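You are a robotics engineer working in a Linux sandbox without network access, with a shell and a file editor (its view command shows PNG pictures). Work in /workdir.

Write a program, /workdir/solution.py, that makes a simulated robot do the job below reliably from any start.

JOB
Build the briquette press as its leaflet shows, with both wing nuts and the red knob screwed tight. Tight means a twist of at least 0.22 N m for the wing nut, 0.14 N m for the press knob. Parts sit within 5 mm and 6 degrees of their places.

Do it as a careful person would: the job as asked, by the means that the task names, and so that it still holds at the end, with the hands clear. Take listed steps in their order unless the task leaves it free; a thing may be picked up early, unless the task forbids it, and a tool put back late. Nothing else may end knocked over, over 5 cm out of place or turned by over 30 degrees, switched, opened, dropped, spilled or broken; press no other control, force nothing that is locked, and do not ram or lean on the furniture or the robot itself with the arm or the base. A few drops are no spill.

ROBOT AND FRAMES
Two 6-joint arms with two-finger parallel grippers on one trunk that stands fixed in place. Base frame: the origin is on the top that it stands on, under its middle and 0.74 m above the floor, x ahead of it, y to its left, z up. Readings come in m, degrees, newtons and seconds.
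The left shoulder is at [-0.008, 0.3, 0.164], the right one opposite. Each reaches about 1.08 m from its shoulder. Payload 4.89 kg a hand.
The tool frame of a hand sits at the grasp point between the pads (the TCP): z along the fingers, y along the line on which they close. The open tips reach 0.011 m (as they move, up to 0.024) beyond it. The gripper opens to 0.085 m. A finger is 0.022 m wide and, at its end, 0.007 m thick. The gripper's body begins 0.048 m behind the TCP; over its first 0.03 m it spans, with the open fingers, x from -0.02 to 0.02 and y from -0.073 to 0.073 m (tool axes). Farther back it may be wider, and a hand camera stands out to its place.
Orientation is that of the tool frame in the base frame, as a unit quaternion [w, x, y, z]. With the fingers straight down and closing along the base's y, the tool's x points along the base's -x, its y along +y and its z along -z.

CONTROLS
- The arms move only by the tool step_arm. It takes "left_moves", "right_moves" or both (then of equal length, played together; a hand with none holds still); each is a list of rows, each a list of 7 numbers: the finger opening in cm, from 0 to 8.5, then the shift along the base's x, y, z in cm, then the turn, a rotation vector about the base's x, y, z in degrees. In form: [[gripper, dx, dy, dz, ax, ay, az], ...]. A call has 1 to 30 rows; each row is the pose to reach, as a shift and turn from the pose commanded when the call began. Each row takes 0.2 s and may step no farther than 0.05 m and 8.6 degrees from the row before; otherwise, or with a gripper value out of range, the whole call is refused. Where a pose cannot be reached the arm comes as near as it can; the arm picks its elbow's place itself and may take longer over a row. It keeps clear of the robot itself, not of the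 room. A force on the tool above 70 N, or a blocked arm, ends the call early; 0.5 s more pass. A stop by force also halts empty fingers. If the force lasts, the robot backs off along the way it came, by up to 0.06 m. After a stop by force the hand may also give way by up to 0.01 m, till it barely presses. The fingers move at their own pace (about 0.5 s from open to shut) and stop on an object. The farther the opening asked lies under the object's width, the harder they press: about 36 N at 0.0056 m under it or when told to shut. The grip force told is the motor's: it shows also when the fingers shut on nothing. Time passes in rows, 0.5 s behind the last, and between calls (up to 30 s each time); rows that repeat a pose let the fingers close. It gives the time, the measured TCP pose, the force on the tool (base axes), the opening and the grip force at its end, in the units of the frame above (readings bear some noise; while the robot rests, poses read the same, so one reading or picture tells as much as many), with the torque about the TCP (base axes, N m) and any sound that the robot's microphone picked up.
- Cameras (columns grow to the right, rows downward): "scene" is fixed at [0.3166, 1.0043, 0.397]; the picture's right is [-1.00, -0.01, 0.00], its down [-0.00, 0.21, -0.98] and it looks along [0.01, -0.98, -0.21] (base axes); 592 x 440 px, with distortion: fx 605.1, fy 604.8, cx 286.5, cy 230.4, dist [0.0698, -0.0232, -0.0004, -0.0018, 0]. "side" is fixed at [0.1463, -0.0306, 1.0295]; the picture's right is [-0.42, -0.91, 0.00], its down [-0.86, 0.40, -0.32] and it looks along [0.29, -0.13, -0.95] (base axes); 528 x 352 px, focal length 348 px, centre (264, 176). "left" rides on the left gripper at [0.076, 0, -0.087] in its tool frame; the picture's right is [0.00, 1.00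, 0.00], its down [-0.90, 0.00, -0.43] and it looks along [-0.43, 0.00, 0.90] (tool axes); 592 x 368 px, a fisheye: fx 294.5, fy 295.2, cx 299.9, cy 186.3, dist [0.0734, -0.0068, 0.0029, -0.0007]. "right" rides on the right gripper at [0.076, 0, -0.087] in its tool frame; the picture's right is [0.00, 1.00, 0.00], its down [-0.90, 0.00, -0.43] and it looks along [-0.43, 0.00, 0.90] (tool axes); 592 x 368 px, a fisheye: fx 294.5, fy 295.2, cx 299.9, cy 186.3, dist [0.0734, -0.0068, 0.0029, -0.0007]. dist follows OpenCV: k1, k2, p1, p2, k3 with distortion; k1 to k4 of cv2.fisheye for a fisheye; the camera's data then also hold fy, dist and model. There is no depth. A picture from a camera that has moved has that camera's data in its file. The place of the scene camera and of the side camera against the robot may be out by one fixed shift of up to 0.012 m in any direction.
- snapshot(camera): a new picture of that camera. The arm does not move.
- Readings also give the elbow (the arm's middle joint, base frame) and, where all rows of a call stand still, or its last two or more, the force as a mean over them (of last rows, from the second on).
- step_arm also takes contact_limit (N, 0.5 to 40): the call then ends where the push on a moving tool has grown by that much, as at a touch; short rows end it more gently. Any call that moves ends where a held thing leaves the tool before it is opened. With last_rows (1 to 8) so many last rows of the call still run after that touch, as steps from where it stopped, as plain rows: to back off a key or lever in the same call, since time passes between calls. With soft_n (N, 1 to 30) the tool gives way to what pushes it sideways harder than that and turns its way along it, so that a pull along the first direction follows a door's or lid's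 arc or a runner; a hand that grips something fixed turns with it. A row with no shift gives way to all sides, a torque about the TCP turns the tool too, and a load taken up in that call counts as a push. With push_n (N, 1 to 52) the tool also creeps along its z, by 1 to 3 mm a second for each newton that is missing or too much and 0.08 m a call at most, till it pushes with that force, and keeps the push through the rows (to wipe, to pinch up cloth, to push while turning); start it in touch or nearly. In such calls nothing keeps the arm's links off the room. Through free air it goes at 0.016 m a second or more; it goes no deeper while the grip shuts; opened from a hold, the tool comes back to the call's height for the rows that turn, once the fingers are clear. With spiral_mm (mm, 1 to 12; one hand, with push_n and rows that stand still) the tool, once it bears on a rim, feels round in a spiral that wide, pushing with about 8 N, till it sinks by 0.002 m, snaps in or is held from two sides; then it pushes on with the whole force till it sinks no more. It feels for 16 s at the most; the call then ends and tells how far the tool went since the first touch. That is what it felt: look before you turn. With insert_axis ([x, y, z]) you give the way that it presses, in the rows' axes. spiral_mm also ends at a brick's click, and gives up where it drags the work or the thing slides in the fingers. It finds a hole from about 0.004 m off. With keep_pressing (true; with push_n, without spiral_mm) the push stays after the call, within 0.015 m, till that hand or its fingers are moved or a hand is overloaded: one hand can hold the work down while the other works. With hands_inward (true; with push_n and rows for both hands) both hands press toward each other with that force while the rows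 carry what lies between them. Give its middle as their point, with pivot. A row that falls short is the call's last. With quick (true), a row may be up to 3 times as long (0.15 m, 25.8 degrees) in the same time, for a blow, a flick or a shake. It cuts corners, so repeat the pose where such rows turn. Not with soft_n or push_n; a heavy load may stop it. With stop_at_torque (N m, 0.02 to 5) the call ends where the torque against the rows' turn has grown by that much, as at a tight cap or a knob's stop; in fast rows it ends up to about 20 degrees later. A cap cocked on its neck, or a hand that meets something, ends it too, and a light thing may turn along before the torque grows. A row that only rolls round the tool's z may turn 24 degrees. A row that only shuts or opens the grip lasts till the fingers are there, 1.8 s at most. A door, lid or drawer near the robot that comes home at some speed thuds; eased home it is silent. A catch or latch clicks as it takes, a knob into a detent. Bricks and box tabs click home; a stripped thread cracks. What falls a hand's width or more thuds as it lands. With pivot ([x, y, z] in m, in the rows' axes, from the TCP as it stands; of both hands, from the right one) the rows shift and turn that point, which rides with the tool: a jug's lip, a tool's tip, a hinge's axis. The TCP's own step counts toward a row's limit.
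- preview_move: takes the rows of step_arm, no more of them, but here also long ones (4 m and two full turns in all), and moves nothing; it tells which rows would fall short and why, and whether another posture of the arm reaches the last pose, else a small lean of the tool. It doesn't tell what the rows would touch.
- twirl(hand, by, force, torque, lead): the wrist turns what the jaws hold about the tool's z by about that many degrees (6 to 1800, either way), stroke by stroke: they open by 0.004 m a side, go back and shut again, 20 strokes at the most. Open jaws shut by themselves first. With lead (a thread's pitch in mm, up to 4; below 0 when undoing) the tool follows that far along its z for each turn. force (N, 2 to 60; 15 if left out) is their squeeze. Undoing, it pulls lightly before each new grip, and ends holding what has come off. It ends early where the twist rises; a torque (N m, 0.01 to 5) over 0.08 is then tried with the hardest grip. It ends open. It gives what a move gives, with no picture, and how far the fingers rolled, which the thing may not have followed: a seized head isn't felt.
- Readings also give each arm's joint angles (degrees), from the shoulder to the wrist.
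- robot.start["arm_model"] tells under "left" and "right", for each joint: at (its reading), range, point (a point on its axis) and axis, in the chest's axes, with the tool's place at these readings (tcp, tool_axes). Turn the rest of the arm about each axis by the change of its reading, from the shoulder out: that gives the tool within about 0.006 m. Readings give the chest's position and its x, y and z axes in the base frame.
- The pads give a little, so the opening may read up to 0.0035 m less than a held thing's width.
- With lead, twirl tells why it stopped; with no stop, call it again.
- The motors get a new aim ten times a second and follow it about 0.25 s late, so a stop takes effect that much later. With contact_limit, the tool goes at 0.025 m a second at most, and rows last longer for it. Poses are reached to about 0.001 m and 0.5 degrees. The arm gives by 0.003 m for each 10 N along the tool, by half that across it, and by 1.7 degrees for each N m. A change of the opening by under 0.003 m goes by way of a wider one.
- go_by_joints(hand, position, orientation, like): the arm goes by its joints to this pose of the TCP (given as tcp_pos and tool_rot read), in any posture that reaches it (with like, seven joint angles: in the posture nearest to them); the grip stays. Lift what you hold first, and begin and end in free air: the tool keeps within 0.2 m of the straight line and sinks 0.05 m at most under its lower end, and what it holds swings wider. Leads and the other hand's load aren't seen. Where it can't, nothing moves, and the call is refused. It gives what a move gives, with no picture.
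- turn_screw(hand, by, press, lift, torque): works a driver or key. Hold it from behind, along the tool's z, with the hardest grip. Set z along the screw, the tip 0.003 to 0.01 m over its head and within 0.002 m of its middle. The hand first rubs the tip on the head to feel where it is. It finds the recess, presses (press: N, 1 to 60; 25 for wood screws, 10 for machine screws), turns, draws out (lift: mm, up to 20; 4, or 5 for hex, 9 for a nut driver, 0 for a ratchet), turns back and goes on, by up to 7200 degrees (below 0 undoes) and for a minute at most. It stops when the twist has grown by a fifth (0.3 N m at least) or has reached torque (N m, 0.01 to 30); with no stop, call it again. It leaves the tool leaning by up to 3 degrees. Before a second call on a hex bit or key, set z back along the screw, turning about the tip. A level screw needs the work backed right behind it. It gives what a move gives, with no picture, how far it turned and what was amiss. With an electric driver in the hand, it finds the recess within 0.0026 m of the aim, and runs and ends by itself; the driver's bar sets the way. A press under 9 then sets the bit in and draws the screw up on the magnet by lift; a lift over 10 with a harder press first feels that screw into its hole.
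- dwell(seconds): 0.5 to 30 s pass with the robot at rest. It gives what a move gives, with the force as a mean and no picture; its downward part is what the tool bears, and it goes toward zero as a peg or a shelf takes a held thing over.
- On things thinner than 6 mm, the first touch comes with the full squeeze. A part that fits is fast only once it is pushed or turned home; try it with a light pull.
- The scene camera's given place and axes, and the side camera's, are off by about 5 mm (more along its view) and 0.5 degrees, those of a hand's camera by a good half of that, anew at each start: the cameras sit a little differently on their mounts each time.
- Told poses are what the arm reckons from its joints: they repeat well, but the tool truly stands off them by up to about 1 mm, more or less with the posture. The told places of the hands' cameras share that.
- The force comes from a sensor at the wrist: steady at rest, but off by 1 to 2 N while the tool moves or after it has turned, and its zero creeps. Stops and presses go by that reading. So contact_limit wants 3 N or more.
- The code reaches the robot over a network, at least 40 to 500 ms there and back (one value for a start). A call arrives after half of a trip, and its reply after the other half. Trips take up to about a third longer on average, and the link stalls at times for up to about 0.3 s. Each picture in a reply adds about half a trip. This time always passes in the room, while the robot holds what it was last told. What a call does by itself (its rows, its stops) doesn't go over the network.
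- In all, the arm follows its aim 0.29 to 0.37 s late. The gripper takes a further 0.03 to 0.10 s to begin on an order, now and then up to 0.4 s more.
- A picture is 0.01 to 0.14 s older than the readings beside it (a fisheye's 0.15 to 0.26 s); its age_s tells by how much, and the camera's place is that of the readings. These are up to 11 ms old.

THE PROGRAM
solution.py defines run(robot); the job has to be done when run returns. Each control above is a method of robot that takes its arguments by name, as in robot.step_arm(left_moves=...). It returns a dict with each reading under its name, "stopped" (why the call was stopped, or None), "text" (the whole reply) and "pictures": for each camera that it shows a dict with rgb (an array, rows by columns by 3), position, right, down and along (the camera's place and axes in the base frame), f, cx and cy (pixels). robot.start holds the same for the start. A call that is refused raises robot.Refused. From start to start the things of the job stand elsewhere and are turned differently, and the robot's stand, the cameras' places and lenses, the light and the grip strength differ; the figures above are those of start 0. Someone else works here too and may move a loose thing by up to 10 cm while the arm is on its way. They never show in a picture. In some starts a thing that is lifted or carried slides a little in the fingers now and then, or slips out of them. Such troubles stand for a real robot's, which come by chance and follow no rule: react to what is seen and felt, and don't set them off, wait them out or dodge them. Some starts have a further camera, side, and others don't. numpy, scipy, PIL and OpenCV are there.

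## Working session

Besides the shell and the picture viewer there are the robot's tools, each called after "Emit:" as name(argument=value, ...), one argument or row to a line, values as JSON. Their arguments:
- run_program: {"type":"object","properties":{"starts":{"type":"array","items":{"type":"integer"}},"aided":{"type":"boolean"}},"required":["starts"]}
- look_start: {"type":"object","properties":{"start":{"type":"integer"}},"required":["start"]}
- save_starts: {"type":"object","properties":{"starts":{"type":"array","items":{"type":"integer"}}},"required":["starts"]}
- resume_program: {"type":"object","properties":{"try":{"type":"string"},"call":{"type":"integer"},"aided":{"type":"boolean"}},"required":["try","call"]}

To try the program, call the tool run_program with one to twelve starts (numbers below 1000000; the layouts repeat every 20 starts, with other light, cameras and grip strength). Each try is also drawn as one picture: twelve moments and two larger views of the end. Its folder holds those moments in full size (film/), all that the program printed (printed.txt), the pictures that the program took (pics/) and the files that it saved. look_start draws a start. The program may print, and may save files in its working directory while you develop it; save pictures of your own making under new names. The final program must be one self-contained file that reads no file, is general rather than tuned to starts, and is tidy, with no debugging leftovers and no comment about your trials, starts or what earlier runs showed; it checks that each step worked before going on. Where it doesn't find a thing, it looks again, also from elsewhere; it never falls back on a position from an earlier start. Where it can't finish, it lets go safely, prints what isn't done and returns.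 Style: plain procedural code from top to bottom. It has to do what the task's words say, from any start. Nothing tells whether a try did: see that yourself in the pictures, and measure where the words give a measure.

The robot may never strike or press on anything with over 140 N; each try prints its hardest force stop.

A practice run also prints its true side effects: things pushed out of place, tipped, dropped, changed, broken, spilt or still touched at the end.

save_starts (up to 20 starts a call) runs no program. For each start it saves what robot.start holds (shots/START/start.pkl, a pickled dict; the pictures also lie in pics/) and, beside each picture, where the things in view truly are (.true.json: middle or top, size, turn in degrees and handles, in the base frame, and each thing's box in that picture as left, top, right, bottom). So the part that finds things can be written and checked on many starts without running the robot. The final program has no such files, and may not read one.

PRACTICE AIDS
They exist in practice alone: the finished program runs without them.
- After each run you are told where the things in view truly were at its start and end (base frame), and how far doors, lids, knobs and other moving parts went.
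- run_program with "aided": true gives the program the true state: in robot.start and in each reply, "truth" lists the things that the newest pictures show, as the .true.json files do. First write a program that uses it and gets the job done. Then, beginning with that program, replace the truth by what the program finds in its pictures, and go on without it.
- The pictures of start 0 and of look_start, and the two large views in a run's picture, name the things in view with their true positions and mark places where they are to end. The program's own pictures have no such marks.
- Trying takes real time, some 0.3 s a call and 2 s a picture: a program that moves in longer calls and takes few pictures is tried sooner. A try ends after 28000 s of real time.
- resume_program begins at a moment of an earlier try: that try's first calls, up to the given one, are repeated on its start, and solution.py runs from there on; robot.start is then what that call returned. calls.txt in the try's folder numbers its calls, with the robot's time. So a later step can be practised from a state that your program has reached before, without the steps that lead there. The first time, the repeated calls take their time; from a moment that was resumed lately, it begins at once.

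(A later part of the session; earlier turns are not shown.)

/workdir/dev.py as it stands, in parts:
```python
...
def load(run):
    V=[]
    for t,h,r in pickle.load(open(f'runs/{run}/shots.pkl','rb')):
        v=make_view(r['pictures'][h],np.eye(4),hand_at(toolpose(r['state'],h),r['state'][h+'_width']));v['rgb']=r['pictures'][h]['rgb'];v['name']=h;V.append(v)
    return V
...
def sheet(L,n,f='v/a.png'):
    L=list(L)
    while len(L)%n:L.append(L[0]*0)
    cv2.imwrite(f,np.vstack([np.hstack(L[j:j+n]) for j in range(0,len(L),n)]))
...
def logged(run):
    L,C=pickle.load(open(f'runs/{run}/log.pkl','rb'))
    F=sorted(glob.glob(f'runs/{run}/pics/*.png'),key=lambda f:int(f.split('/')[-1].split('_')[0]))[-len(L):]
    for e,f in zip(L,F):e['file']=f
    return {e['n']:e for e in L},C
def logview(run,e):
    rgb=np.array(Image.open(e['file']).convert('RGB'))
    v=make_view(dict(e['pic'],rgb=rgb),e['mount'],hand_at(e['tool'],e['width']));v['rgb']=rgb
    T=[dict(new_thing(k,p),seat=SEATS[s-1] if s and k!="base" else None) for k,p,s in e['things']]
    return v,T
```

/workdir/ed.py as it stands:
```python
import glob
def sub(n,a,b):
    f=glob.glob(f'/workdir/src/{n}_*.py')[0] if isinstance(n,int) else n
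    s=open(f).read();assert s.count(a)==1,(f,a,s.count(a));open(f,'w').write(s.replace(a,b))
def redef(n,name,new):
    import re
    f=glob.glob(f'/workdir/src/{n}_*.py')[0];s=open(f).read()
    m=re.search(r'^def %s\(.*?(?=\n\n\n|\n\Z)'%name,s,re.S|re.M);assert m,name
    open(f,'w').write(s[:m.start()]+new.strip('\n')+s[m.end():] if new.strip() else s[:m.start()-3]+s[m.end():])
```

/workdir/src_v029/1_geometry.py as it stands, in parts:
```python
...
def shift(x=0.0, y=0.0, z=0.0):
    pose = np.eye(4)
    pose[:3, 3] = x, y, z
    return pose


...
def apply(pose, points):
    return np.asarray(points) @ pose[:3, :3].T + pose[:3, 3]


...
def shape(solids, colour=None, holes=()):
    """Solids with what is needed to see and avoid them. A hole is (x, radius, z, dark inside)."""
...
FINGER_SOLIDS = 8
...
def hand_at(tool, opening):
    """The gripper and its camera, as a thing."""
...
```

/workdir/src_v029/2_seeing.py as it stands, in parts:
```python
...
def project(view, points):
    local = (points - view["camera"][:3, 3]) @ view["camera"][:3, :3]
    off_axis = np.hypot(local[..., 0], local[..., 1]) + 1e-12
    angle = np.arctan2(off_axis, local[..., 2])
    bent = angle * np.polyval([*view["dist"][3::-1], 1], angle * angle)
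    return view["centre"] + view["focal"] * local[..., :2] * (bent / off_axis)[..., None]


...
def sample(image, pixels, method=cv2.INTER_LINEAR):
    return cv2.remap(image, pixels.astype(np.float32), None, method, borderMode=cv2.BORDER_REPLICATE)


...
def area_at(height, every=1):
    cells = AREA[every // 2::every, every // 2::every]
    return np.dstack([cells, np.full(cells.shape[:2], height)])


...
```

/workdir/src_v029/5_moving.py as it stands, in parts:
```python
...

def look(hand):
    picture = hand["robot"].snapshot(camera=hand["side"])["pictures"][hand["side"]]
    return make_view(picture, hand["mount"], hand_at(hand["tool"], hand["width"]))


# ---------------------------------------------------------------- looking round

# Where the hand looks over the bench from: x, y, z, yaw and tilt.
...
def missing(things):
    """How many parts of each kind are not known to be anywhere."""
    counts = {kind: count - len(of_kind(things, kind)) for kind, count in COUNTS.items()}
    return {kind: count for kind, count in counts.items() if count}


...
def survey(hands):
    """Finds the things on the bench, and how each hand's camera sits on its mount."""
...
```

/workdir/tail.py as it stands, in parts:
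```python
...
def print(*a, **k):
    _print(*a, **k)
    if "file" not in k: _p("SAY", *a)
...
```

Emit:
run_program(
  starts=[1110,1102,1070,1052,1096,1021,1032,1089,1030,1065,1027,1034],
  aided=true,
)

```text
start 1110: the program ran to its end; ended at 402 s after 128 calls; force stops 0; side effects: none; picture: runs/036_start1110/film.png
truly, at the start (base frame, m): press base middle [0.386, -0.161, 0.054], turned -97.0 degrees; core pin middle [0.503, 0.079, 0.055], turned -84.0 degrees; ejector disc middle [0.138, -0.079, 0.008], turned -121.0 degrees; press pipe middle [0.319, 0.175, 0.038], turned -96.0 degrees; hollow plunger middle [0.401, -0.357, 0.056], turned -99.0 degrees; core pin middle [0.507, 0.035, 0.055], turned -84.0 degrees; ejector disc middle [0.247, 0.078, 0.008], turned -59.0 degrees; press pipe middle [0.429, 0.022, 0.038], turned -104.0 degrees; hollow plunger middle [0.313, -0.45, 0.056], turned -98.0 degrees; core pin middle [0.512, -0.009, 0.055], turned -84.0 degrees; ejector disc middle [0.309, 0.043, 0.008], turned -75.0 degrees; press pipe middle [0.409, 0.13, 0.038], turned -108.0 degrees; hollow plunger middle [0.523, -0.424, 0.056], turned -89.0 degrees; guide plate middle [0.231, -0.15, 0.017], turned -99.0 degrees; press bar middle [0.503, -0.229, 0.016], turned -92.0 degrees; wing nut middle [0.169, -0.333, 0.013], turned -77.0 degrees
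truly, at the end (base frame, m): press base middle [0.386, -0.161, 0.054], turned -97.0 degrees; core pin middle [0.503, 0.079, 0.055], turned -84.0 degrees; ejector disc middle [0.138, -0.079, 0.008], turned -121.0 degrees; press pipe middle [0.319, 0.175, 0.038], turned -96.0 degrees; hollow plunger middle [0.401, -0.357, 0.056], turned -99.0 degrees; core pin middle [0.507, 0.035, 0.055], turned -84.0 degrees; ejector disc middle [0.247, 0.078, 0.008], turned -59.0 degrees; press pipe middle [0.429, 0.022, 0.038], turned -104.0 degrees; hollow plunger middle [0.313, -0.45, 0.056], turned -98.0 degrees; core pin middle [0.512, -0.009, 0.055], turned -84.0 degrees; ejector disc middle [0.309, 0.043, 0.008], turned -75.0 degrees; press pipe middle [0.409, 0.13, 0.038], turned -108.0 degrees; hollow plunger middle [0.523, -0.424, 0.056], turned -89.0 degrees; guide plate middle [0.231, -0.15, 0.017], turned -99.0 degrees; press bar middle [0.503, -0.229, 0.016], turned -92.0 degrees; wing nut middle [0.169, -0.333, 0.013], turned -77.0 degrees
Trouble with a pin: none is in sight.
Trouble with a pin: none is in sight.
Trouble with a pin: none is in sight.
Not fitted: pin, pin, pin, disc, disc, disc, pipe, pipe, pipe, plate, nut, nut, plunger, plunger, plunger, bar, knob
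t 402.3 calls 128 cpu 529 MB 286

start 1102: the program ran to its end; ended at 1052 s after 493 calls; force stops 0; side effects: none; picture: runs/036_start1102/film.png
truly, at the start (base frame, m): press base middle [0.373, -0.11, 0.054], turned -88.0 degrees; core pin middle [0.505, 0.152, 0.055], turned -90.0 degrees; ejector disc middle [0.177, 0.051, 0.008], turned -106.0 degrees; press pipe middle [0.352, 0.152, 0.038], turned -104.0 degrees; hollow plunger middle [0.323, -0.286, 0.056], turned -92.0 degrees; core pin middle [0.505, 0.108, 0.055], turned -90.0 degrees; ejector disc middle [0.231, 0.163, 0.008], turned -60.0 degrees; press pipe middle [0.498, -0.009, 0.038], turned -77.0 degrees; hollow plunger middle [0.347, -0.446, 0.056], turned -72.0 degrees; core pin middle [0.505, 0.064, 0.055], turned -90.0 degrees; ejector disc middle [0.424, 0.064, 0.008], turned -94.0 degrees; press pipe middle [0.418, 0.126, 0.038], turned -95.0 degrees; hollow plunger middle [0.382, -0.299, 0.056], turned -108.0 degrees; guide plate middle [0.227, -0.125, 0.017], turned -89.0 degrees; press bar middle [0.513, -0.177, 0.016], turned -79.0 degrees; wing nut middle [0.26, -0.335, 0.013], turned -61.0 degrees
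truly, at the end (base frame, m): press base middle [0.373, -0.11, 0.054], turned -88.0 degrees; core pin middle [0.37, -0.045, 0.054], turned -99.0 degrees; ejector disc middle [0.373, -0.11, 0.032], turned -142.0 degrees; press pipe middle [0.37, -0.046, 0.062], turned -121.0 degrees; hollow plunger middle [0.369, -0.045, 0.096], turned -53.0 degrees; core pin middle [0.373, -0.11, 0.054], turned -97.0 degrees; ejector disc middle [0.371, -0.045, 0.032], turned -86.0 degrees; press pipe middle [0.376, -0.173, 0.062], turned -66.0 degrees; hollow plunger middle [0.378, -0.174, 0.096], turned 27.0 degrees; core pin middle [0.376, -0.174, 0.054], turned -108.0 degrees; ejector disc middle [0.376, -0.173, 0.032], turned -120.0 degrees; press pipe middle [0.372, -0.11, 0.062], turned -113.0 degrees; hollow plunger middle [0.373, -0.108, 0.096], turned -107.0 degrees; guide plate middle [0.373, -0.109, 0.094], turned -87.0 degrees; press bar middle [0.373, -0.109, 0.156], turned -86.0 degrees; wing nut middle [0.378, -0.224, 0.112], turned -139.0 degrees
Trouble with a pipe: a part is not where it was seen before.
The press is built, with both wing nuts and the knob tight.
t 1051.9 calls 493 cpu 86 MB 225

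start 1070: the program ran to its end; ended at 947 s after 506 calls; force stops 0; side effects: none; picture: runs/036_start1070/film.png
truly, at the start (base frame, m): press base middle [0.386, -0.161, 0.054], turned -97.0 degrees; core pin middle [0.503, 0.079, 0.055], turned -84.0 degrees; ejector disc middle [0.138, -0.079, 0.008], turned -121.0 degrees; press pipe middle [0.319, 0.175, 0.038], turned -96.0 degrees; hollow plunger middle [0.401, -0.357, 0.056], turned -99.0 degrees; core pin middle [0.507, 0.035, 0.055], turned -84.0 degrees; ejector disc middle [0.247, 0.078, 0.008], turned -59.0 degrees; press pipe middle [0.429, 0.022, 0.038], turned -104.0 degrees; hollow plunger middle [0.313, -0.45, 0.056], turned -98.0 degrees; core pin middle [0.512, -0.009, 0.055], turned -84.0 degrees; ejector disc middle [0.309, 0.043, 0.008], turned -75.0 degrees; press pipe middle [0.409, 0.13, 0.038], turned -108.0 degrees; hollow plunger middle [0.523, -0.424, 0.056], turned -89.0 degrees; guide plate middle [0.231, -0.15, 0.017], turned -99.0 degrees; press bar middle [0.503, -0.229, 0.016], turned -92.0 degrees; wing nut middle [0.169, -0.333, 0.013], turned -77.0 degrees
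truly, at the end (base frame, m): press base middle [0.386, -0.161, 0.054], turned -97.0 degrees; core pin middle [0.394, -0.097, 0.054], turned -98.0 degrees; ejector disc middle [0.387, -0.161, 0.032], turned -162.0 degrees; press pipe middle [0.395, -0.097, 0.062], turned -126.0 degrees; hollow plunger middle [0.394, -0.097, 0.096], turned -84.0 degrees; core pin middle [0.386, -0.161, 0.054], turned -95.0 degrees; press pipe middle [0.378, -0.225, 0.062], turned -131.0 degrees; hollow plunger middle [0.38, -0.225, 0.096], turned 12.0 degrees; core pin middle [0.378, -0.225, 0.054], turned -87.0 degrees; ejector disc middle [0.378, -0.225, 0.032], turned -110.0 degrees; press pipe middle [0.387, -0.162, 0.062], turned -135.0 degrees; hollow plunger middle [0.387, -0.161, 0.096], turned -51.0 degrees; guide plate middle [0.386, -0.161, 0.094], turned -97.0 degrees; press bar middle [0.386, -0.161, 0.156], turned -96.0 degrees; wing nut middle [0.4, -0.048, 0.112], turned -117.0 degrees; wing nut middle [0.372, -0.274, 0.112], turned -90.0 degrees
Trouble with a pin: it left the fingers.
The press is built, with both wing nuts and the knob tight.
t 946.9 calls 506 cpu 92 MB 226

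start 1052: the program ran to its end; ended at 1096 s after 545 calls; force stops 0; side effects: none; picture: runs/036_start1052/film.png
truly, at the start (base frame, m): press base middle [0.395, -0.111, 0.054], turned -89.0 degrees; core pin middle [0.524, 0.145, 0.055], turned -96.0 degrees; ejector disc middle [0.259, 0.07, 0.008], turned -95.0 degrees; press pipe middle [0.35, 0.131, 0.038], turned -105.0 degrees; hollow plunger middle [0.414, -0.319, 0.056], turned -99.0 degrees; core pin middle [0.52, 0.102, 0.055], turned -96.0 degrees; ejector disc middle [0.247, 0.16, 0.008], turned -83.0 degrees; press pipe middle [0.451, 0.093, 0.038], turned -93.0 degrees; hollow plunger middle [0.401, -0.415, 0.056], turned -60.0 degrees; core pin middle [0.515, 0.058, 0.055], turned -96.0 degrees; ejector disc middle [0.369, 0.065, 0.008], turned -90.0 degrees; press pipe middle [0.418, 0.157, 0.038], turned -94.0 degrees; hollow plunger middle [0.503, -0.417, 0.056], turned -82.0 degrees; guide plate middle [0.261, -0.119, 0.017], turned -100.0 degrees; press bar middle [0.512, -0.224, 0.016], turned -76.0 degrees; wing nut middle [0.143, -0.306, 0.013], turned -99.0 degrees
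truly, at the end (base frame, m): 
Trouble with a pipe: it left the fingers.
Trouble with a plunger: it left the fingers.
The press is built, with both wing nuts and the knob tight.
t 1096.2 calls 545 cpu 107 MB 226

start 1096: the program ran to its end; ended at 1016 s after 473 calls; force stops 0; side effects: none; picture: runs/036_start1096/film.png
truly, at the start (base frame, m): press base middle [0.393, -0.112, 0.054], turned -85.0 degrees; core pin middle [0.529, 0.161, 0.055], turned -93.0 degrees; ejector disc middle [0.197, 0.046, 0.008], turned -111.0 degrees; press pipe middle [0.349, 0.12, 0.038], turned -86.0 degrees; hollow plunger middle [0.477, -0.313, 0.056], turned -60.0 degrees; core pin middle [0.527, 0.117, 0.055], turned -93.0 degrees; ejector disc middle [0.135, 0.068, 0.008], turned -71.0 degrees; press pipe middle [0.499, -0.001, 0.038], turned -75.0 degrees; hollow plunger middle [0.374, -0.45, 0.056], turned -75.0 degrees; core pin middle [0.525, 0.073, 0.055], turned -93.0 degrees; ejector disc middle [0.283, 0.078, 0.008], turned -85.0 degrees; press pipe middle [0.415, 0.175, 0.038], turned -86.0 degrees; hollow plunger middle [0.382, -0.319, 0.056], turned -54.0 degrees; guide plate middle [0.25, -0.146, 0.017], turned -79.0 degrees; press bar middle [0.53, -0.173, 0.016], turned -88.0 degrees; wing nut middle [0.215, -0.321, 0.013], turned -88.0 degrees
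truly, at the end (base frame, m): press base middle [0.393, -0.112, 0.054], turned -85.0 degrees; core pin middle [0.387, -0.047, 0.054], turned -94.0 degrees; ejector disc middle [0.393, -0.112, 0.032], turned -154.0 degrees; press pipe middle [0.393, -0.112, 0.062], turned -111.0 degrees; hollow plunger middle [0.393, -0.112, 0.096], turned -54.0 degrees; core pin middle [0.393, -0.112, 0.054], turned -104.0 degrees; ejector disc middle [0.387, -0.047, 0.032], turned -107.0 degrees; press pipe middle [0.399, -0.175, 0.062], turned -88.0 degrees; hollow plunger middle [0.399, -0.176, 0.096], turned -35.0 degrees; core pin middle [0.399, -0.175, 0.054], turned -105.0 degrees; ejector disc middle [0.398, -0.175, 0.032], turned -148.0 degrees; press pipe middle [0.387, -0.047, 0.062], turned -112.0 degrees; hollow plunger middle [0.387, -0.048, 0.096], turned -58.0 degrees; guide plate middle [0.393, -0.111, 0.094], turned -85.0 degrees; press bar middle [0.393, -0.111, 0.156], turned -86.0 degrees; wing nut middle [0.382, 0.002, 0.112], turned -66.0 degrees
The press is built, with both wing nuts and the knob tight.
t 1015.5 calls 473 cpu 71 MB 226

start 1021: the program ran to its end; ended at 1019 s after 530 calls; force stops 0; side effects: none; picture: runs/036_start1021/film.png
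truly, at the start (base frame, m): press base middle [0.386, -0.132, 0.054], turned -97.0 degrees; core pin middle [0.536, 0.097, 0.055], turned -110.0 degrees; ejector disc middle [0.273, 0.066, 0.008], turned -100.0 degrees; press pipe middle [0.332, 0.149, 0.038], turned -79.0 degrees; hollow plunger middle [0.501, -0.257, 0.056], turned -87.0 degrees; core pin middle [0.521, 0.055, 0.055], turned -110.0 degrees; ejector disc middle [0.215, 0.114, 0.008], turned -97.0 degrees; press pipe middle [0.43, 0.081, 0.038], turned -79.0 degrees; hollow plunger middle [0.33, -0.323, 0.056], turned -84.0 degrees; core pin middle [0.506, 0.014, 0.055], turned -110.0 degrees; ejector disc middle [0.34, 0.047, 0.008], turned -101.0 degrees; press pipe middle [0.425, 0.159, 0.038], turned -55.0 degrees; hollow plunger middle [0.408, -0.398, 0.056], turned -81.0 degrees; guide plate middle [0.257, -0.138, 0.017], turned -83.0 degrees; press bar middle [0.52, -0.131, 0.016], turned -95.0 degrees; wing nut middle [0.155, -0.315, 0.013], turned -48.0 degrees
truly, at the end (base frame, m): press base middle [0.386, -0.132, 0.054], turned -97.0 degrees; core pin middle [0.394, -0.068, 0.054], turned -116.0 degrees; ejector disc middle [0.387, -0.132, 0.032], turned -128.0 degrees; press pipe middle [0.387, -0.132, 0.062], turned -116.0 degrees; hollow plunger middle [0.393, -0.067, 0.096], turned -78.0 degrees; core pin middle [0.386, -0.132, 0.054], turned -116.0 degrees; ejector disc middle [0.394, -0.069, 0.032], turned -146.0 degrees; press pipe middle [0.379, -0.196, 0.062], turned -107.0 degrees; hollow plunger middle [0.387, -0.133, 0.096], turned -32.0 degrees; core pin middle [0.379, -0.196, 0.054], turned -128.0 degrees; ejector disc middle [0.379, -0.195, 0.032], turned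 -152.0 degrees; press pipe middle [0.394, -0.068, 0.062], turned -75.0 degrees; hollow plunger middle [0.381, -0.196, 0.096], turned -56.0 degrees; guide plate middle [0.387, -0.132, 0.094], turned -97.0 degrees; press bar middle [0.386, -0.132, 0.156], turned -95.0 degrees; wing nut middle [0.373, -0.245, 0.112], turned -41.0 degrees
Trouble with a pipe: a part is not where it was seen before.
The press is built, with both wing nuts and the knob tight.
t 1019.2 calls 530 cpu 104 MB 226

start 1032: the program ran to its end; ended at 1153 s after 512 calls; force stops 0; side effects: none; picture: runs/036_start1032/film.png
truly, at the start (base frame, m): press base middle [0.395, -0.11, 0.054], turned -89.0 degrees; core pin middle [0.524, 0.146, 0.055], turned -96.0 degrees; ejector disc middle [0.259, 0.07, 0.008], turned -95.0 degrees; press pipe middle [0.35, 0.131, 0.038], turned -105.0 degrees; hollow plunger middle [0.414, -0.319, 0.056], turned -99.0 degrees; core pin middle [0.52, 0.102, 0.055], turned -96.0 degrees; ejector disc middle [0.247, 0.16, 0.008], turned -83.0 degrees; press pipe middle [0.451, 0.093, 0.038], turned -93.0 degrees; hollow plunger middle [0.402, -0.415, 0.056], turned -60.0 degrees; core pin middle [0.515, 0.058, 0.055], turned -96.0 degrees; ejector disc middle [0.369, 0.065, 0.008], turned -90.0 degrees; press pipe middle [0.418, 0.158, 0.038], turned -94.0 degrees; hollow plunger middle [0.504, -0.417, 0.056], turned -82.0 degrees; guide plate middle [0.261, -0.119, 0.017], turned -100.0 degrees; press bar middle [0.513, -0.224, 0.016], turned -76.0 degrees; wing nut middle [0.143, -0.306, 0.013], turned -99.0 degrees
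truly, at the end (base frame, m): press base middle [0.395, -0.11, 0.054], turned -89.0 degrees; core pin middle [0.393, -0.047, 0.054], turned -104.0 degrees; ejector disc middle [0.395, -0.11, 0.032], turned -124.0 degrees; press pipe middle [0.395, -0.111, 0.062], turned -135.0 degrees; hollow plunger middle [0.393, -0.046, 0.096], turned -100.0 degrees; core pin middle [0.395, -0.11, 0.054], turned -108.0 degrees; ejector disc middle [0.394, -0.047, 0.032], turned -114.0 degrees; press pipe middle [0.396, -0.174, 0.062], turned -90.0 degrees; hollow plunger middle [0.396, -0.11, 0.096], turned -46.0 degrees; core pin middle [0.397, -0.174, 0.054], turned -109.0 degrees; ejector disc middle [0.396, -0.174, 0.032], turned -121.0 degrees; press pipe middle [0.393, -0.046, 0.062], turned -114.0 degrees; hollow plunger middle [0.398, -0.174, 0.096], turned 1.0 degrees; guide plate middle [0.395, -0.11, 0.094], turned -89.0 degrees; press bar middle [0.394, -0.11, 0.156], turned -88.0 degrees; wing nut middle [0.397, -0.224, 0.112], turned -66.0 degrees
Trouble with a plate: it left the fingers.
The press is built, with both wing nuts and the knob tight.
t 1153.2 calls 512 cpu 84 MB 226

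start 1089: the program ran to its end; ended at 991 s after 479 calls; force stops 0; side effects: none; picture: runs/036_start1089/film.png
truly, at the start (base frame, m): press base middle [0.376, -0.12, 0.054], turned -97.0 degrees; core pin middle [0.49, 0.107, 0.055], turned -87.0 degrees; ejector disc middle [0.229, 0.079, 0.008], turned -104.0 degrees; press pipe middle [0.333, 0.142, 0.038], turned -107.0 degrees; hollow plunger middle [0.475, -0.332, 0.056], turned -55.0 degrees; core pin middle [0.492, 0.063, 0.055], turned -87.0 degrees; ejector disc middle [0.166, 0.051, 0.008], turned -80.0 degrees; press pipe middle [0.409, 0.065, 0.038], turned -86.0 degrees; hollow plunger middle [0.342, -0.311, 0.056], turned -115.0 degrees; core pin middle [0.495, 0.019, 0.055], turned -87.0 degrees; ejector disc middle [0.348, 0.077, 0.008], turned -97.0 degrees; press pipe middle [0.418, 0.135, 0.038], turned -103.0 degrees; hollow plunger middle [0.399, -0.298, 0.056], turned -89.0 degrees; guide plate middle [0.216, -0.137, 0.017], turned -74.0 degrees; press bar middle [0.497, -0.146, 0.016], turned -98.0 degrees; wing nut middle [0.204, -0.323, 0.013], turned -46.0 degrees
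truly, at the end (base frame, m): press base middle [0.375, -0.12, 0.054], turned -97.0 degrees; core pin middle [0.383, -0.057, 0.054], turned -97.0 degrees; ejector disc middle [0.367, -0.184, 0.032], turned -122.0 degrees; press pipe middle [0.384, -0.057, 0.062], turned -135.0 degrees; hollow plunger middle [0.366, -0.184, 0.096], turned -115.0 degrees; core pin middle [0.375, -0.12, 0.054], turned -97.0 degrees; ejector disc middle [0.376, -0.12, 0.032], turned -116.0 degrees; press pipe middle [0.367, -0.184, 0.062], turned -105.0 degrees; hollow plunger middle [0.375, -0.12, 0.096], turned -71.0 degrees; ejector disc middle [0.383, -0.056, 0.032], turned -116.0 degrees; press pipe middle [0.376, -0.12, 0.062], turned -120.0 degrees; hollow plunger middle [0.384, -0.056, 0.096], turned -66.0 degrees; guide plate middle [0.375, -0.121, 0.094], turned -96.0 degrees; press bar middle [0.375, -0.12, 0.156], turned -99.0 degrees; wing nut middle [0.362, -0.233, 0.112], turned -70.0 degrees; wing nut middle [0.388, -0.007, 0.112], turned -33.0 degrees
The press is built, with both wing nuts and the knob tight.
t 991.0 calls 479 cpu 81 MB 226

start 1030: the program ran to its end; ended at 1033 s after 535 calls; force stops 0; side effects: none; picture: runs/036_start1030/film.png
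truly, at the start (base frame, m): press base middle [0.386, -0.161, 0.054], turned -97.0 degrees; core pin middle [0.503, 0.079, 0.055], turned -84.0 degrees; ejector disc middle [0.138, -0.079, 0.008], turned -121.0 degrees; press pipe middle [0.319, 0.175, 0.038], turned -96.0 degrees; hollow plunger middle [0.401, -0.357, 0.056], turned -99.0 degrees; core pin middle [0.507, 0.035, 0.055], turned -84.0 degrees; ejector disc middle [0.247, 0.078, 0.008], turned -59.0 degrees; press pipe middle [0.429, 0.022, 0.038], turned -104.0 degrees; hollow plunger middle [0.313, -0.45, 0.056], turned -98.0 degrees; core pin middle [0.512, -0.009, 0.055], turned -84.0 degrees; ejector disc middle [0.309, 0.043, 0.008], turned -75.0 degrees; press pipe middle [0.409, 0.13, 0.038], turned -108.0 degrees; hollow plunger middle [0.523, -0.424, 0.056], turned -89.0 degrees; guide plate middle [0.231, -0.15, 0.017], turned -99.0 degrees; press bar middle [0.503, -0.229, 0.016], turned -92.0 degrees; wing nut middle [0.169, -0.333, 0.013], turned -77.0 degrees
truly, at the end (base frame, m): press base middle [0.386, -0.162, 0.054], turned -97.0 degrees; core pin middle [0.395, -0.098, 0.054], turned -86.0 degrees; ejector disc middle [0.386, -0.162, 0.032], turned -161.0 degrees; press pipe middle [0.395, -0.097, 0.062], turned -126.0 degrees; hollow plunger middle [0.394, -0.097, 0.096], turned -107.0 degrees; core pin middle [0.387, -0.162, 0.054], turned -98.0 degrees; ejector disc middle [0.395, -0.098, 0.032], turned -90.0 degrees; press pipe middle [0.379, -0.225, 0.062], turned -111.0 degrees; hollow plunger middle [0.381, -0.226, 0.096], turned 40.0 degrees; core pin middle [0.38, -0.225, 0.054], turned -98.0 degrees; ejector disc middle [0.378, -0.225, 0.032], turned -82.0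 degrees; press pipe middle [0.387, -0.162, 0.062], turned -136.0 degrees; hollow plunger middle [0.387, -0.162, 0.096], turned -97.0 degrees; guide plate middle [0.387, -0.161, 0.094], turned -98.0 degrees; press bar middle [0.388, -0.162, 0.156], turned -95.0 degrees; wing nut middle [0.372, -0.275, 0.112], turned -72.0 degrees
Trouble with a bar: it left the fingers.
The press is built, with both wing nuts and the knob tight.
t 1033.0 calls 535 cpu 137 MB 225

start 1065: the program ran to its end; ended at 1011 s after 504 calls; force stops 0; side effects: none; picture: runs/036_start1065/film.png
truly, at the start (base frame, m): press base middle [0.38, -0.155, 0.054], turned -84.0 degrees; core pin middle [0.498, 0.105, 0.055], turned -103.0 degrees; ejector disc middle [0.161, 0.003, 0.008], turned -54.0 degrees; press pipe middle [0.311, 0.162, 0.038], turned -93.0 degrees; hollow plunger middle [0.396, -0.343, 0.056], turned -87.0 degrees; core pin middle [0.489, 0.062, 0.055], turned -103.0 degrees; ejector disc middle [0.188, 0.132, 0.008], turned -110.0 degrees; press pipe middle [0.402, 0.066, 0.038], turned -98.0 degrees; hollow plunger middle [0.403, -0.428, 0.056], turned -79.0 degrees; core pin middle [0.479, 0.019, 0.055], turned -103.0 degrees; ejector disc middle [0.247, 0.072, 0.008], turned -98.0 degrees; press pipe middle [0.392, 0.131, 0.038], turned -75.0 degrees; hollow plunger middle [0.509, -0.436, 0.056], turned -62.0 degrees; guide plate middle [0.262, -0.13, 0.017], turned -88.0 degrees; press bar middle [0.501, -0.229, 0.016], turned -75.0 degrees; wing nut middle [0.22, -0.345, 0.013], turned -47.0 degrees
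truly, at the end (base frame, m): press base middle [0.38, -0.156, 0.054], turned -84.0 degrees; core pin middle [0.374, -0.092, 0.054], turned -126.0 degrees; ejector disc middle [0.386, -0.219, 0.032], turned -107.0 degrees; press pipe middle [0.374, -0.091, 0.062], turned -122.0 degrees; hollow plunger middle [0.373, -0.091, 0.096], turned -81.0 degrees; core pin middle [0.38, -0.156, 0.054], turned -110.0 degrees; ejector disc middle [0.374, -0.092, 0.032], turned -142.0 degrees; press pipe middle [0.386, -0.219, 0.062], turned -130.0 degrees; hollow plunger middle [0.379, -0.155, 0.096], turned -23.0 degrees; core pin middle [0.386, -0.219, 0.054], turned -124.0 degrees; ejector disc middle [0.38, -0.156, 0.032], turned -132.0 degrees; press pipe middle [0.38, -0.156, 0.062], turned -100.0 degrees; hollow plunger middle [0.386, -0.219, 0.096], turned 29.0 degrees; guide plate middle [0.38, -0.155, 0.094], turned -84.0 degrees; press bar middle [0.38, -0.155, 0.156], turned -86.0 degrees; wing nut middle [0.368, -0.042, 0.112], turned -48.0 degrees
Trouble with a pin: it left the fingers.
The press is built, with both wing nuts and the knob tight.
t 1010.4 calls 504 cpu 80 MB 225

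start 1027: the program ran to its end; ended at 1022 s after 505 calls; force stops 0; side effects: none; picture: runs/036_start1027/film.png
truly, at the start (base frame, m): press base middle [0.372, -0.109, 0.054], turned -90.0 degrees; core pin middle [0.532, 0.155, 0.055], turned -99.0 degrees; ejector disc middle [0.169, -0.063, 0.008], turned -127.0 degrees; press pipe middle [0.324, 0.138, 0.038], turned -114.0 degrees; hollow plunger middle [0.482, -0.3, 0.056], turned -81.0 degrees; core pin middle [0.525, 0.112, 0.055], turned -99.0 degrees; ejector disc middle [0.129, 0.079, 0.008], turned -106.0 degrees; press pipe middle [0.413, 0.089, 0.038], turned -85.0 degrees; hollow plunger middle [0.504, -0.448, 0.056], turned -60.0 degrees; core pin middle [0.517, 0.068, 0.055], turned -99.0 degrees; ejector disc middle [0.277, 0.023, 0.008], turned -113.0 degrees; press pipe middle [0.43, 0.155, 0.038], turned -89.0 degrees; hollow plunger middle [0.394, -0.443, 0.056], turned -114.0 degrees; guide plate middle [0.257, -0.155, 0.017], turned -92.0 degrees; press bar middle [0.515, -0.089, 0.016], turned -80.0 degrees; wing nut middle [0.154, -0.28, 0.013], turned -63.0 degrees
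truly, at the end (base frame, m): press base middle [0.372, -0.109, 0.054], turned -90.0 degrees; core pin middle [0.372, -0.045, 0.054], turned -101.0 degrees; ejector disc middle [0.372, -0.109, 0.032], turned -156.0 degrees; press pipe middle [0.373, -0.109, 0.062], turned -145.0 degrees; hollow plunger middle [0.371, -0.044, 0.096], turned -83.0 degrees; core pin middle [0.372, -0.109, 0.054], turned -110.0 degrees; ejector disc middle [0.373, -0.045, 0.032], turned -136.0 degrees; press pipe middle [0.371, -0.173, 0.062], turned -116.0 degrees; hollow plunger middle [0.373, -0.174, 0.096], turned -17.0 degrees; core pin middle [0.371, -0.173, 0.054], turned -111.0 degrees; ejector disc middle [0.372, -0.174, 0.032], turned -104.0 degrees; press pipe middle [0.373, -0.045, 0.062], turned -102.0 degrees; hollow plunger middle [0.372, -0.11, 0.096], turned -54.0 degrees; guide plate middle [0.372, -0.109, 0.094], turned -91.0 degrees; press bar middle [0.373, -0.109, 0.156], turned -89.0 degrees; wing nut middle [0.373, 0.005, 0.112], turned -68.0 degrees
The press is built, with both wing nuts and the knob tight.
t 1021.6 calls 505 cpu 74 MB 225

start 1034: the program ran to its end; ended at 938 s after 484 calls; force stops 0; side effects: none; picture: runs/036_start1034/film.png
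truly, at the start (base frame, m): press base middle [0.399, -0.113, 0.054], turned -91.0 degrees; core pin middle [0.513, 0.095, 0.055], turned -108.0 degrees; ejector disc middle [0.185, 0.062, 0.008], turned -97.0 degrees; press pipe middle [0.337, 0.161, 0.038], turned -80.0 degrees; hollow plunger middle [0.32, -0.228, 0.056], turned -86.0 degrees; core pin middle [0.5, 0.053, 0.055], turned -108.0 degrees; ejector disc middle [0.241, 0.148, 0.008], turned -87.0 degrees; press pipe middle [0.413, 0.085, 0.038], turned -99.0 degrees; hollow plunger middle [0.487, -0.307, 0.056], turned -64.0 degrees; core pin middle [0.487, 0.011, 0.055], turned -108.0 degrees; ejector disc middle [0.3, 0.097, 0.008], turned -84.0 degrees; press pipe middle [0.46, 0.17, 0.038], turned -83.0 degrees; hollow plunger middle [0.407, -0.401, 0.056], turned -53.0 degrees; guide plate middle [0.222, -0.143, 0.017], turned -93.0 degrees; press bar middle [0.514, -0.13, 0.016], turned -83.0 degrees; wing nut middle [0.275, -0.355, 0.013], turned -88.0 degrees
truly, at the end (base frame, m): press base middle [0.398, -0.113, 0.054], turned -91.0 degrees; core pin middle [0.4, -0.049, 0.054], turned -112.0 degrees; ejector disc middle [0.399, -0.113, 0.032], turned -136.0 degrees; press pipe middle [0.399, -0.113, 0.062], turned -110.0 degrees; hollow plunger middle [0.401, -0.048, 0.096], turned -130.0 degrees; core pin middle [0.398, -0.112, 0.054], turned -110.0 degrees; ejector disc middle [0.4, -0.049, 0.032], turned -120.0 degrees; press pipe middle [0.397, -0.177, 0.062], turned -99.0 degrees; hollow plunger middle [0.399, -0.112, 0.096], turned -55.0 degrees; core pin middle [0.397, -0.176, 0.054], turned -121.0 degrees; ejector disc middle [0.397, -0.176, 0.032], turned -96.0 degrees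; press pipe middle [0.4, -0.048, 0.062], turned -95.0 degrees; hollow plunger middle [0.397, -0.177, 0.096], turned 14.0 degrees; guide plate middle [0.399, -0.112, 0.094], turned -91.0 degrees; press bar middle [0.399, -0.113, 0.156], turned -93.0 degrees; wing nut middle [0.4, 0.001, 0.112], turned -59.0 degrees
The press is built, with both wing nuts and the knob tight.
t 937.7 calls 484 cpu 83 MB 226
```

```bash
cd /workdir; head -3 runs/036_start1110/log.txt | cut -c1-300; python - <<'E'
from dev import *
O=[]
for run,ns in(('036_start1110',(1,6,10)),('036_start1070',(1,6,10))):
    L,C=logged(run);K=sorted(L)
    O+=[cv2.resize(cv2.imread(L[K[i]]['file'])[::-1,::-1],None,fx=.75,fy=.75,interpolation=cv2.INTER_AREA) for i in ns]
sheet(O,3)
E
```

```text
[52 98] survey 9 [-2.2  1.4  3.8 -0.1  0.2 -0. ] [-0.5  1.6  4.8 -0.1 -0.1 -0.5] ['base', 'plate', 'shelf', 'rest', 'disc', 'disc', 'nut', 'nut', 'clutter']
[52 98] SAY Trouble with a pin: none is in sight.
[59 138]   base True 0.00 [ 0.  0. -0.]
```

View /workdir/v/a.png

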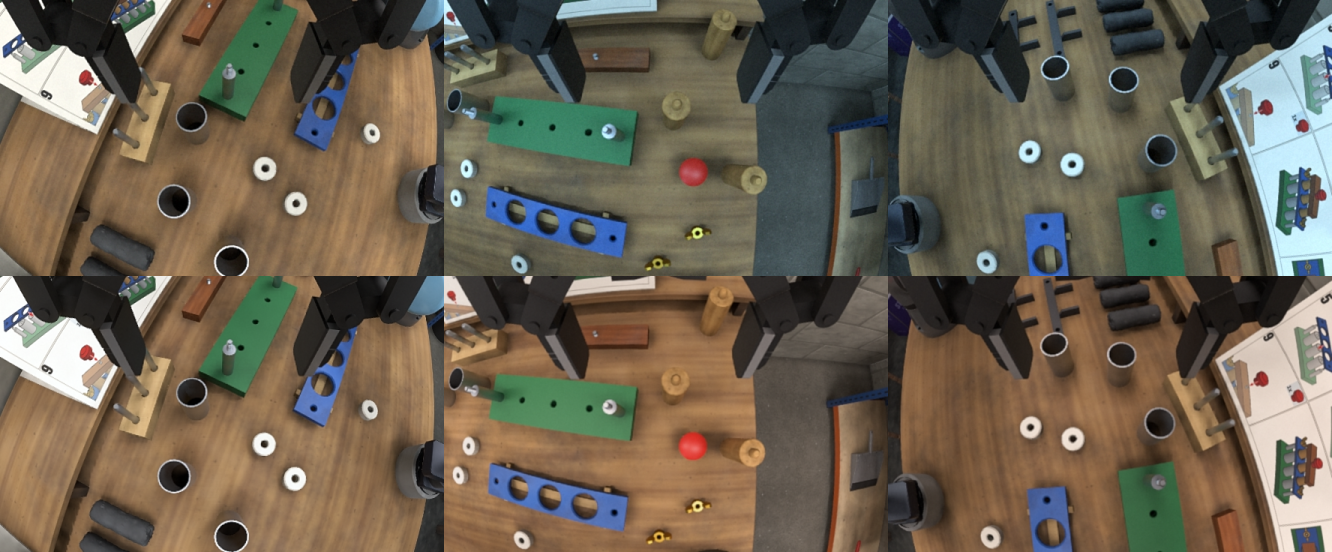

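View /workdir/runs/036_start1052/film.png

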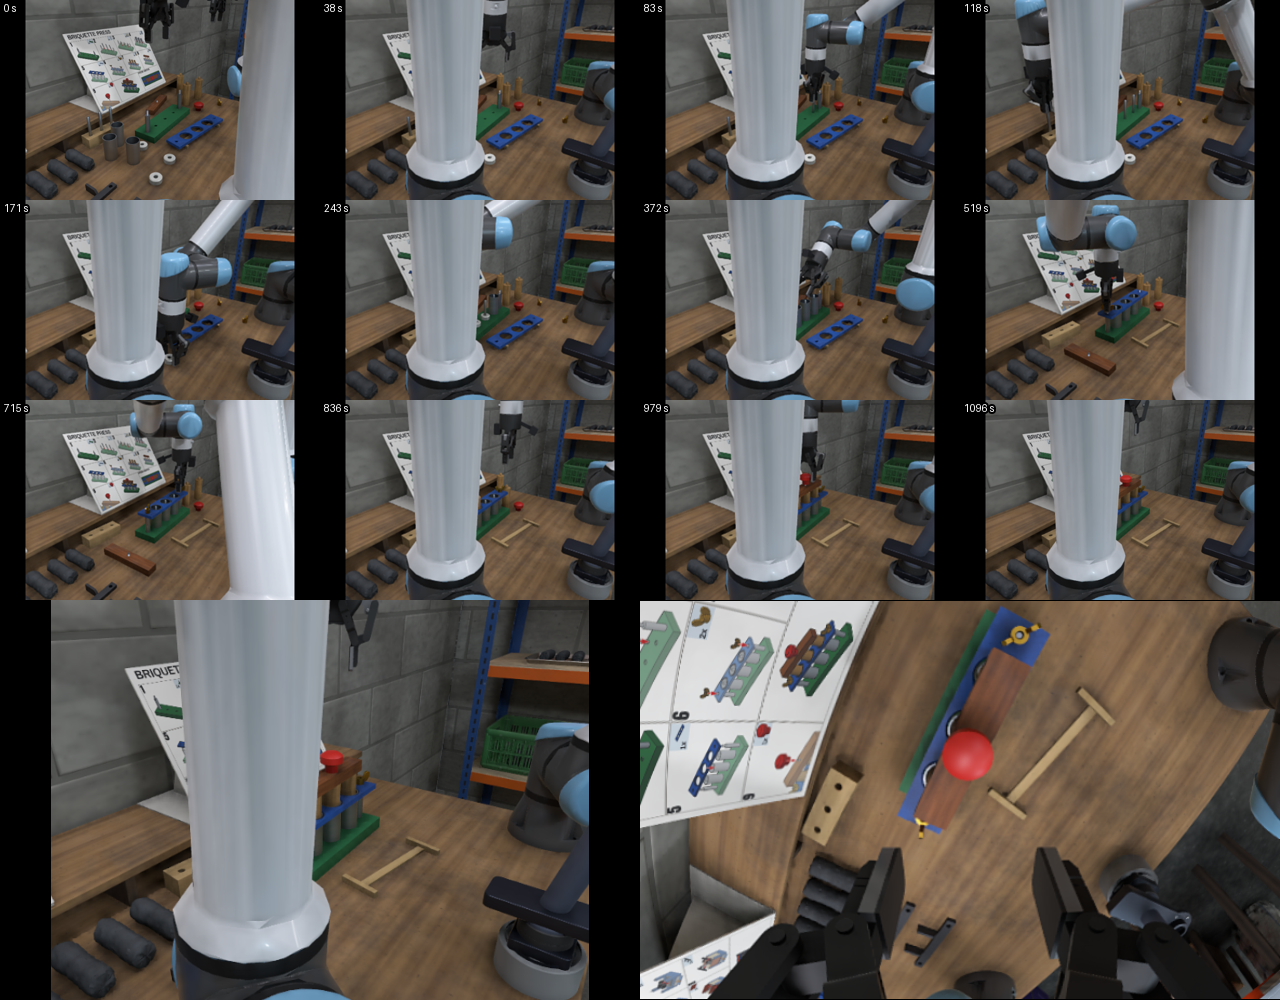

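```bash
cd /workdir; cat > t_cast.py <<'E'
from dev import *
def both(v):
    rgb=v['rgb'].astype(np.float32)+4;r,g,b=cv2.split(np.log(cv2.GaussianBlur(rgb,(0,0),.8)));w,y=r-g,g-b;T=np.dstack([w,y,g])
    m=(w>.13)&(w<.45)&(y>.15)&(y<.55)&(g>np.log(45));old=np.median(T[m],0)
    px=project(v,area_at(0,3)[12:57,12:92]);ok=sample(v['open'],px)>.5;S=sample(T,px)[ok];c=np.median(S,0)
    m=(abs(w-c[0])<.16)&(abs(y-c[1])<.2)&(g>c[2]-.8);new=np.median(T[m],0)
    return old,c,new,ok.sum(),(abs(S-old)<[.1,.1,9]).all(1).mean()
for run in sys.argv[1:]:
    L,C=logged(run);X=[(n,*both(logview(run,e)[0])) for n,e in L.items()]
    d=np.array([x[3]-x[1] for x in X]);d0=np.array([x[2]-x[1] for x in X]);i=abs(d[:,:2]).max(1).argmax()
    print(run,'L',X[0][3],'R',X[6][3],'first',abs(d0).max(0),'final',abs(d).max(0),'at',X[i][0],'min n',min(x[4] for x in X),'min share %.2f'%min(x[5] for x in X),'R spread',np.ptp([x[3] for x in X[5:15]],axis=0))
E
export OMP_NUM_THREADS=1; python t_cast.py 036_start{1110,1102,1070,1052,1096,1021} > v/o1.txt & python t_cast.py 036_start{1032,1089,1030,1065,1027,1034}; wait; cat v/o1.txt
```

```text
036_start1032 L [0.21 0.3  4.58] R [0.19 0.26 4.94] first [0.08 0.04 0.15] final [0.01 0.01 0.07] at 431 min n 353 min share 0.45 R spread [0.01 0.02 0.34]
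036_start1089 L [0.3  0.35 4.18] R [0.27 0.3  4.67] first [0.19 0.04 0.2 ] final [0.11 0.04 0.19] at 165 min n 675 min share 0.38 R spread [0.02 0.03 0.16]
036_start1030 L [0.24 0.35 4.48] R [0.28 0.36 4.51] first [0.12 0.04 0.21] final [0.   0.   0.02] at 189 min n 496 min share 0.35 R spread [0.01 0.01 0.08]
036_start1065 L [0.27 0.37 4.38] R [0.26 0.34 4.64] first [0.04 0.04 0.18] final [0.   0.   0.02] at 432 min n 612 min share 0.44 R spread [0.02 0.02 0.18]
036_start1027 L [0.25 0.37 4.5 ] R [0.25 0.37 4.64] first [0.04 0.04 0.1 ] final [0.   0.   0.01] at 443 min n 586 min share 0.44 R spread [0.01 0.02 0.09]
036_start1034 L [0.26 0.28 4.95] R [0.26 0.28 4.64] first [0.05 0.04 0.25] final [0.   0.   0.02] at 270 min n 571 min share 0.42 R spread [0.01 0.02 0.18]
036_start1110 L [0.24 0.33 4.6 ] R [0.04 0.21 4.67] first [nan nan nan] final [nan nan nan] at 113 min n 1497 min share 0.00 R spread [0.01 0.02 0.17]
036_start1102 L [0.18 0.25 4.67] R [0.18 0.24 4.79] first [0.06 0.04 0.28] final [0.   0.01 0.04] at 57 min n 449 min share 0.43 R spread [0.01 0.01 0.35]
036_start1070 L [0.25 0.32 4.68] R [0.29 0.35 4.73] first [0.03 0.03 0.23] final [0.   0.   0.03] at 426 min n 565 min share 0.42 R spread [0.03 0.01 0.42]
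036_start1052 L [0.22 0.28 4.49] R [0.19 0.27 4.55] first [0.12 0.03 0.15] final [0.01 0.01 0.07] at 189 min n 544 min share 0.42 R spread [0.01 0.02 0.13]
036_start1096 L [0.21 0.26 4.35] R [0.22 0.27 4.59] first [0.04 0.03 0.14] final [0.01 0.01 0.04] at 393 min n 511 min share 0.46 R spread [0.01 0.02 0.19]
036_start1021 L [0.29 0.34 4.71] R [0.28 0.34 4.44] first [0.03 0.04 0.15] final [0.   0.   0.03] at 184 min n 621 min share 0.45 R spread [0.02 0.02 0.32]
numpy/_core/fromnumeric.py:3860: RuntimeWarning: Mean of empty slice.
  return _methods._mean(a, axis=axis, dtype=dtype,
numpy/_core/_methods.py:136: RuntimeWarning: invalid value encountered in divide
  ret = um.true_divide(
```

```bash
cd /workdir; python - <<'E'
from ed import *
redef(2,'make_view','''
def make_view(picture, mount, hand, usual_bench=None):
    """A hand camera's picture with its colours put relative to the bench.
    Until the bench's usual colour in this camera is known, the picture must show mostly bench."""
    told = shift(*picture["position"])
    axes = np.column_stack([picture["right"], picture["down"], picture["along"]])
    told[:3, :3] = Rotation.from_matrix(axes).as_matrix()
    view = {"told": told, "camera": told @ mount, "hand": hand, "dist": picture["dist"],
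            "focal": np.array([picture["f"], picture["fy"]]),
            "centre": np.array([picture["cx"], picture["cy"]]) - 0.5}
    rgb = picture["rgb"].astype(np.float32) + 4
    beside_fingers = np.ones(rgb.shape[:2], np.float32)
    for solid in hand["shape"]["solids"][:FINGER_SOLIDS]:
        pixels = project(view, apply(hand["pose"], solid["skin"]))
        cv2.fillConvexPoly(beside_fingers, cv2.convexHull(pixels.astype(np.int32)), 0)
    view["open"] = np.pad(cv2.erode(beside_fingers, np.ones((21, 21), np.uint8))[3:-3, 3:-3], 3)

    red, green, blue = cv2.split(np.log(cv2.GaussianBlur(rgb, (0, 0), 0.8)))
    ratios = np.dstack([red - green, green - blue, green])
    if usual_bench is None:
        pixels = project(view, area_at(0, 3)[12:57, 12:92])
        usual_bench = np.median(sample(ratios, pixels)[sample(view["open"], pixels) > 0.5], axis=0)
    wood = ratios[(abs(ratios - usual_bench) < [0.16, 0.2, 0.9]).all(axis=2)]
    bench = np.median(wood, axis=0) if len(wood) > 500 else usual_bench
    warm, yellow, light = cv2.split(ratios - bench)
    rgb /= np.exp([bench[2] + bench[0], bench[2], bench[2] - bench[1]])
    detail = rgb @ np.float32([[1 / 3, 1.5, 0], [1 / 3, -1.5, 1.5], [1 / 3, 0, -1.5]])
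    detail = np.dstack([cv2.GaussianBlur(detail[..., k], (0, 0), blur) for k, blur in enumerate((0.6, 1.0, 1.0))])
    return {**view, "bench": bench, "detail": detail, "tones": np.dstack([yellow - 1.15 * warm, yellow + warm, light])}
''')
redef(5,'look','''
def look(hand):
    picture = hand["robot"].snapshot(camera=hand["side"])["pictures"][hand["side"]]
    view = make_view(picture, hand["mount"], hand_at(hand["tool"], hand["width"]), hand.get("bench"))
    hand.setdefault("bench", view["bench"])
    return view
''')
s=open('dev.py').read()
s=s.replace("    for e,f in zip(L,F):e['file']=f\n","""    B={}
    for e,f in zip(L,F):
        e['file']=f;k=f.split('_')[-1]
        if k not in B:B[k]=logview(run,e)[0]['bench']
        e['bench']=B[k]
""").replace("hand_at(e['tool'],e['width']));","hand_at(e['tool'],e['width']),e.get('bench'));").replace("rgb=np.array(Image.open(e['file']).convert('RGB'))","rgb=AUG[0](np.array(Image.open(e['file']).convert('RGB')))")+"AUG=[lambda x:x]\n"
open('dev.py','w').write(s)
E
cat > t_aug.py <<'E'
from dev import *
import dev
def aug(r=0,b=0,gain=0,gamma=1,blur=0,noise=0,sat=1):
    def f(im):
        x=im/255.;m=x.mean(2,keepdims=True);x=np.clip(m+sat*(x-m),0,1);x=.4*(x/.4)**gamma*np.exp([r+gain,gain,b+gain])
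        if blur:x=cv2.GaussianBlur(x,(0,0),blur)
        return np.clip(255*x+noise*np.random.default_rng(int(im.sum())).normal(size=x.shape)+.5,0,255).astype(np.uint8)
    return f
def sv(run,**k):
    AUG[0]=aug(**k);L,C=logged(run);K=sorted(L);ns=iter(K[:15]+K[5:15])
    dev.look_from=lambda hand,outlooks,things:[logview(run,L[next(ns)])[0] for _ in outlooks];dev.call_in=lambda *a:None
    try:T=survey([{},{}])
    except Mishap as m:return str(m)
    ref=L[K[15]]['things'];err={}
    for t in T[:-1]:
        d=min([norm((p-t['pose'])[:3,3]) for k,p,s in ref if k==t['kind']],default=0)*1000
        if d>1.2:err[t['kind']]=round(d)
    return f"{missing(T) or ''}{'ERR'+str(err) if err else ''} c{len(T[-1]['shape']['skin'])//100}"
if __name__=='__main__':
  for run in sys.argv[2:]:
    print(run,' | '.join(f"{' '.join(f'{a}{b}' for a,b in k.items())}:{sv(run,**k)}" for k in eval(sys.argv[1])),flush=True)
E
export OMP_NUM_THREADS=1; A='[{},dict(r=-.3,b=.25),dict(r=.25,b=-.3),dict(r=.15,b=.15),dict(r=-.15,b=-.15),dict(gain=-.7),dict(gain=.5),dict(gamma=.75),dict(gamma=1.3),dict(blur=1),dict(noise=6),dict(sat=.75),dict(sat=1.25)]'; python t_aug.py '[{}]' 036_start1110;  python t_aug.py "$A" 036_start1070 036_start1032 > v/o1.txt 2>&1 & python t_aug.py "$A" 036_start1052 036_start1021; wait; cat v/o1.txt
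```

```text
036_start1110 : c39
036_start1052 : c37 | r-0.3 b0.25: c36 | r0.25 b-0.3: c40 | r0.15 b0.15: c37 | r-0.15 b-0.15: c38 | gain-0.7: c36 | gain0.5: c38 | gamma0.75: c29 | gamma1.3: c44 | blur1: c38 | noise6: c36 | sat0.75: c30 | sat1.25: c42
036_start1021 : c38 | r-0.3 b0.25: c36 | r0.25 b-0.3: c42 | r0.15 b0.15: c38 | r-0.15 b-0.15: c39 | gain-0.7: c38 | gain0.5: c38 | gamma0.75: c29 | gamma1.3: c45 | blur1: c38 | noise6: c37 | sat0.75: c32 | sat1.25: c43
036_start1070 : c36 | r-0.3 b0.25: c34 | r0.25 b-0.3: c39 | r0.15 b0.15: c35 | r-0.15 b-0.15: c37 | gain-0.7: c36 | gain0.5: c37 | gamma0.75: c28 | gamma1.3: c43 | blur1: c36 | noise6: c34 | sat0.75:{'plunger': 1} c33 | sat1.25: c41
036_start1032 : c37 | r-0.3 b0.25: c35 | r0.25 b-0.3: c40 | r0.15 b0.15: c37 | r-0.15 b-0.15: c38 | gain-0.7: c36 | gain0.5: c44 | gamma0.75: c28 | gamma1.3: c44 | blur1: c38 | noise6: c34 | sat0.75: c29 | sat1.25: c44
```

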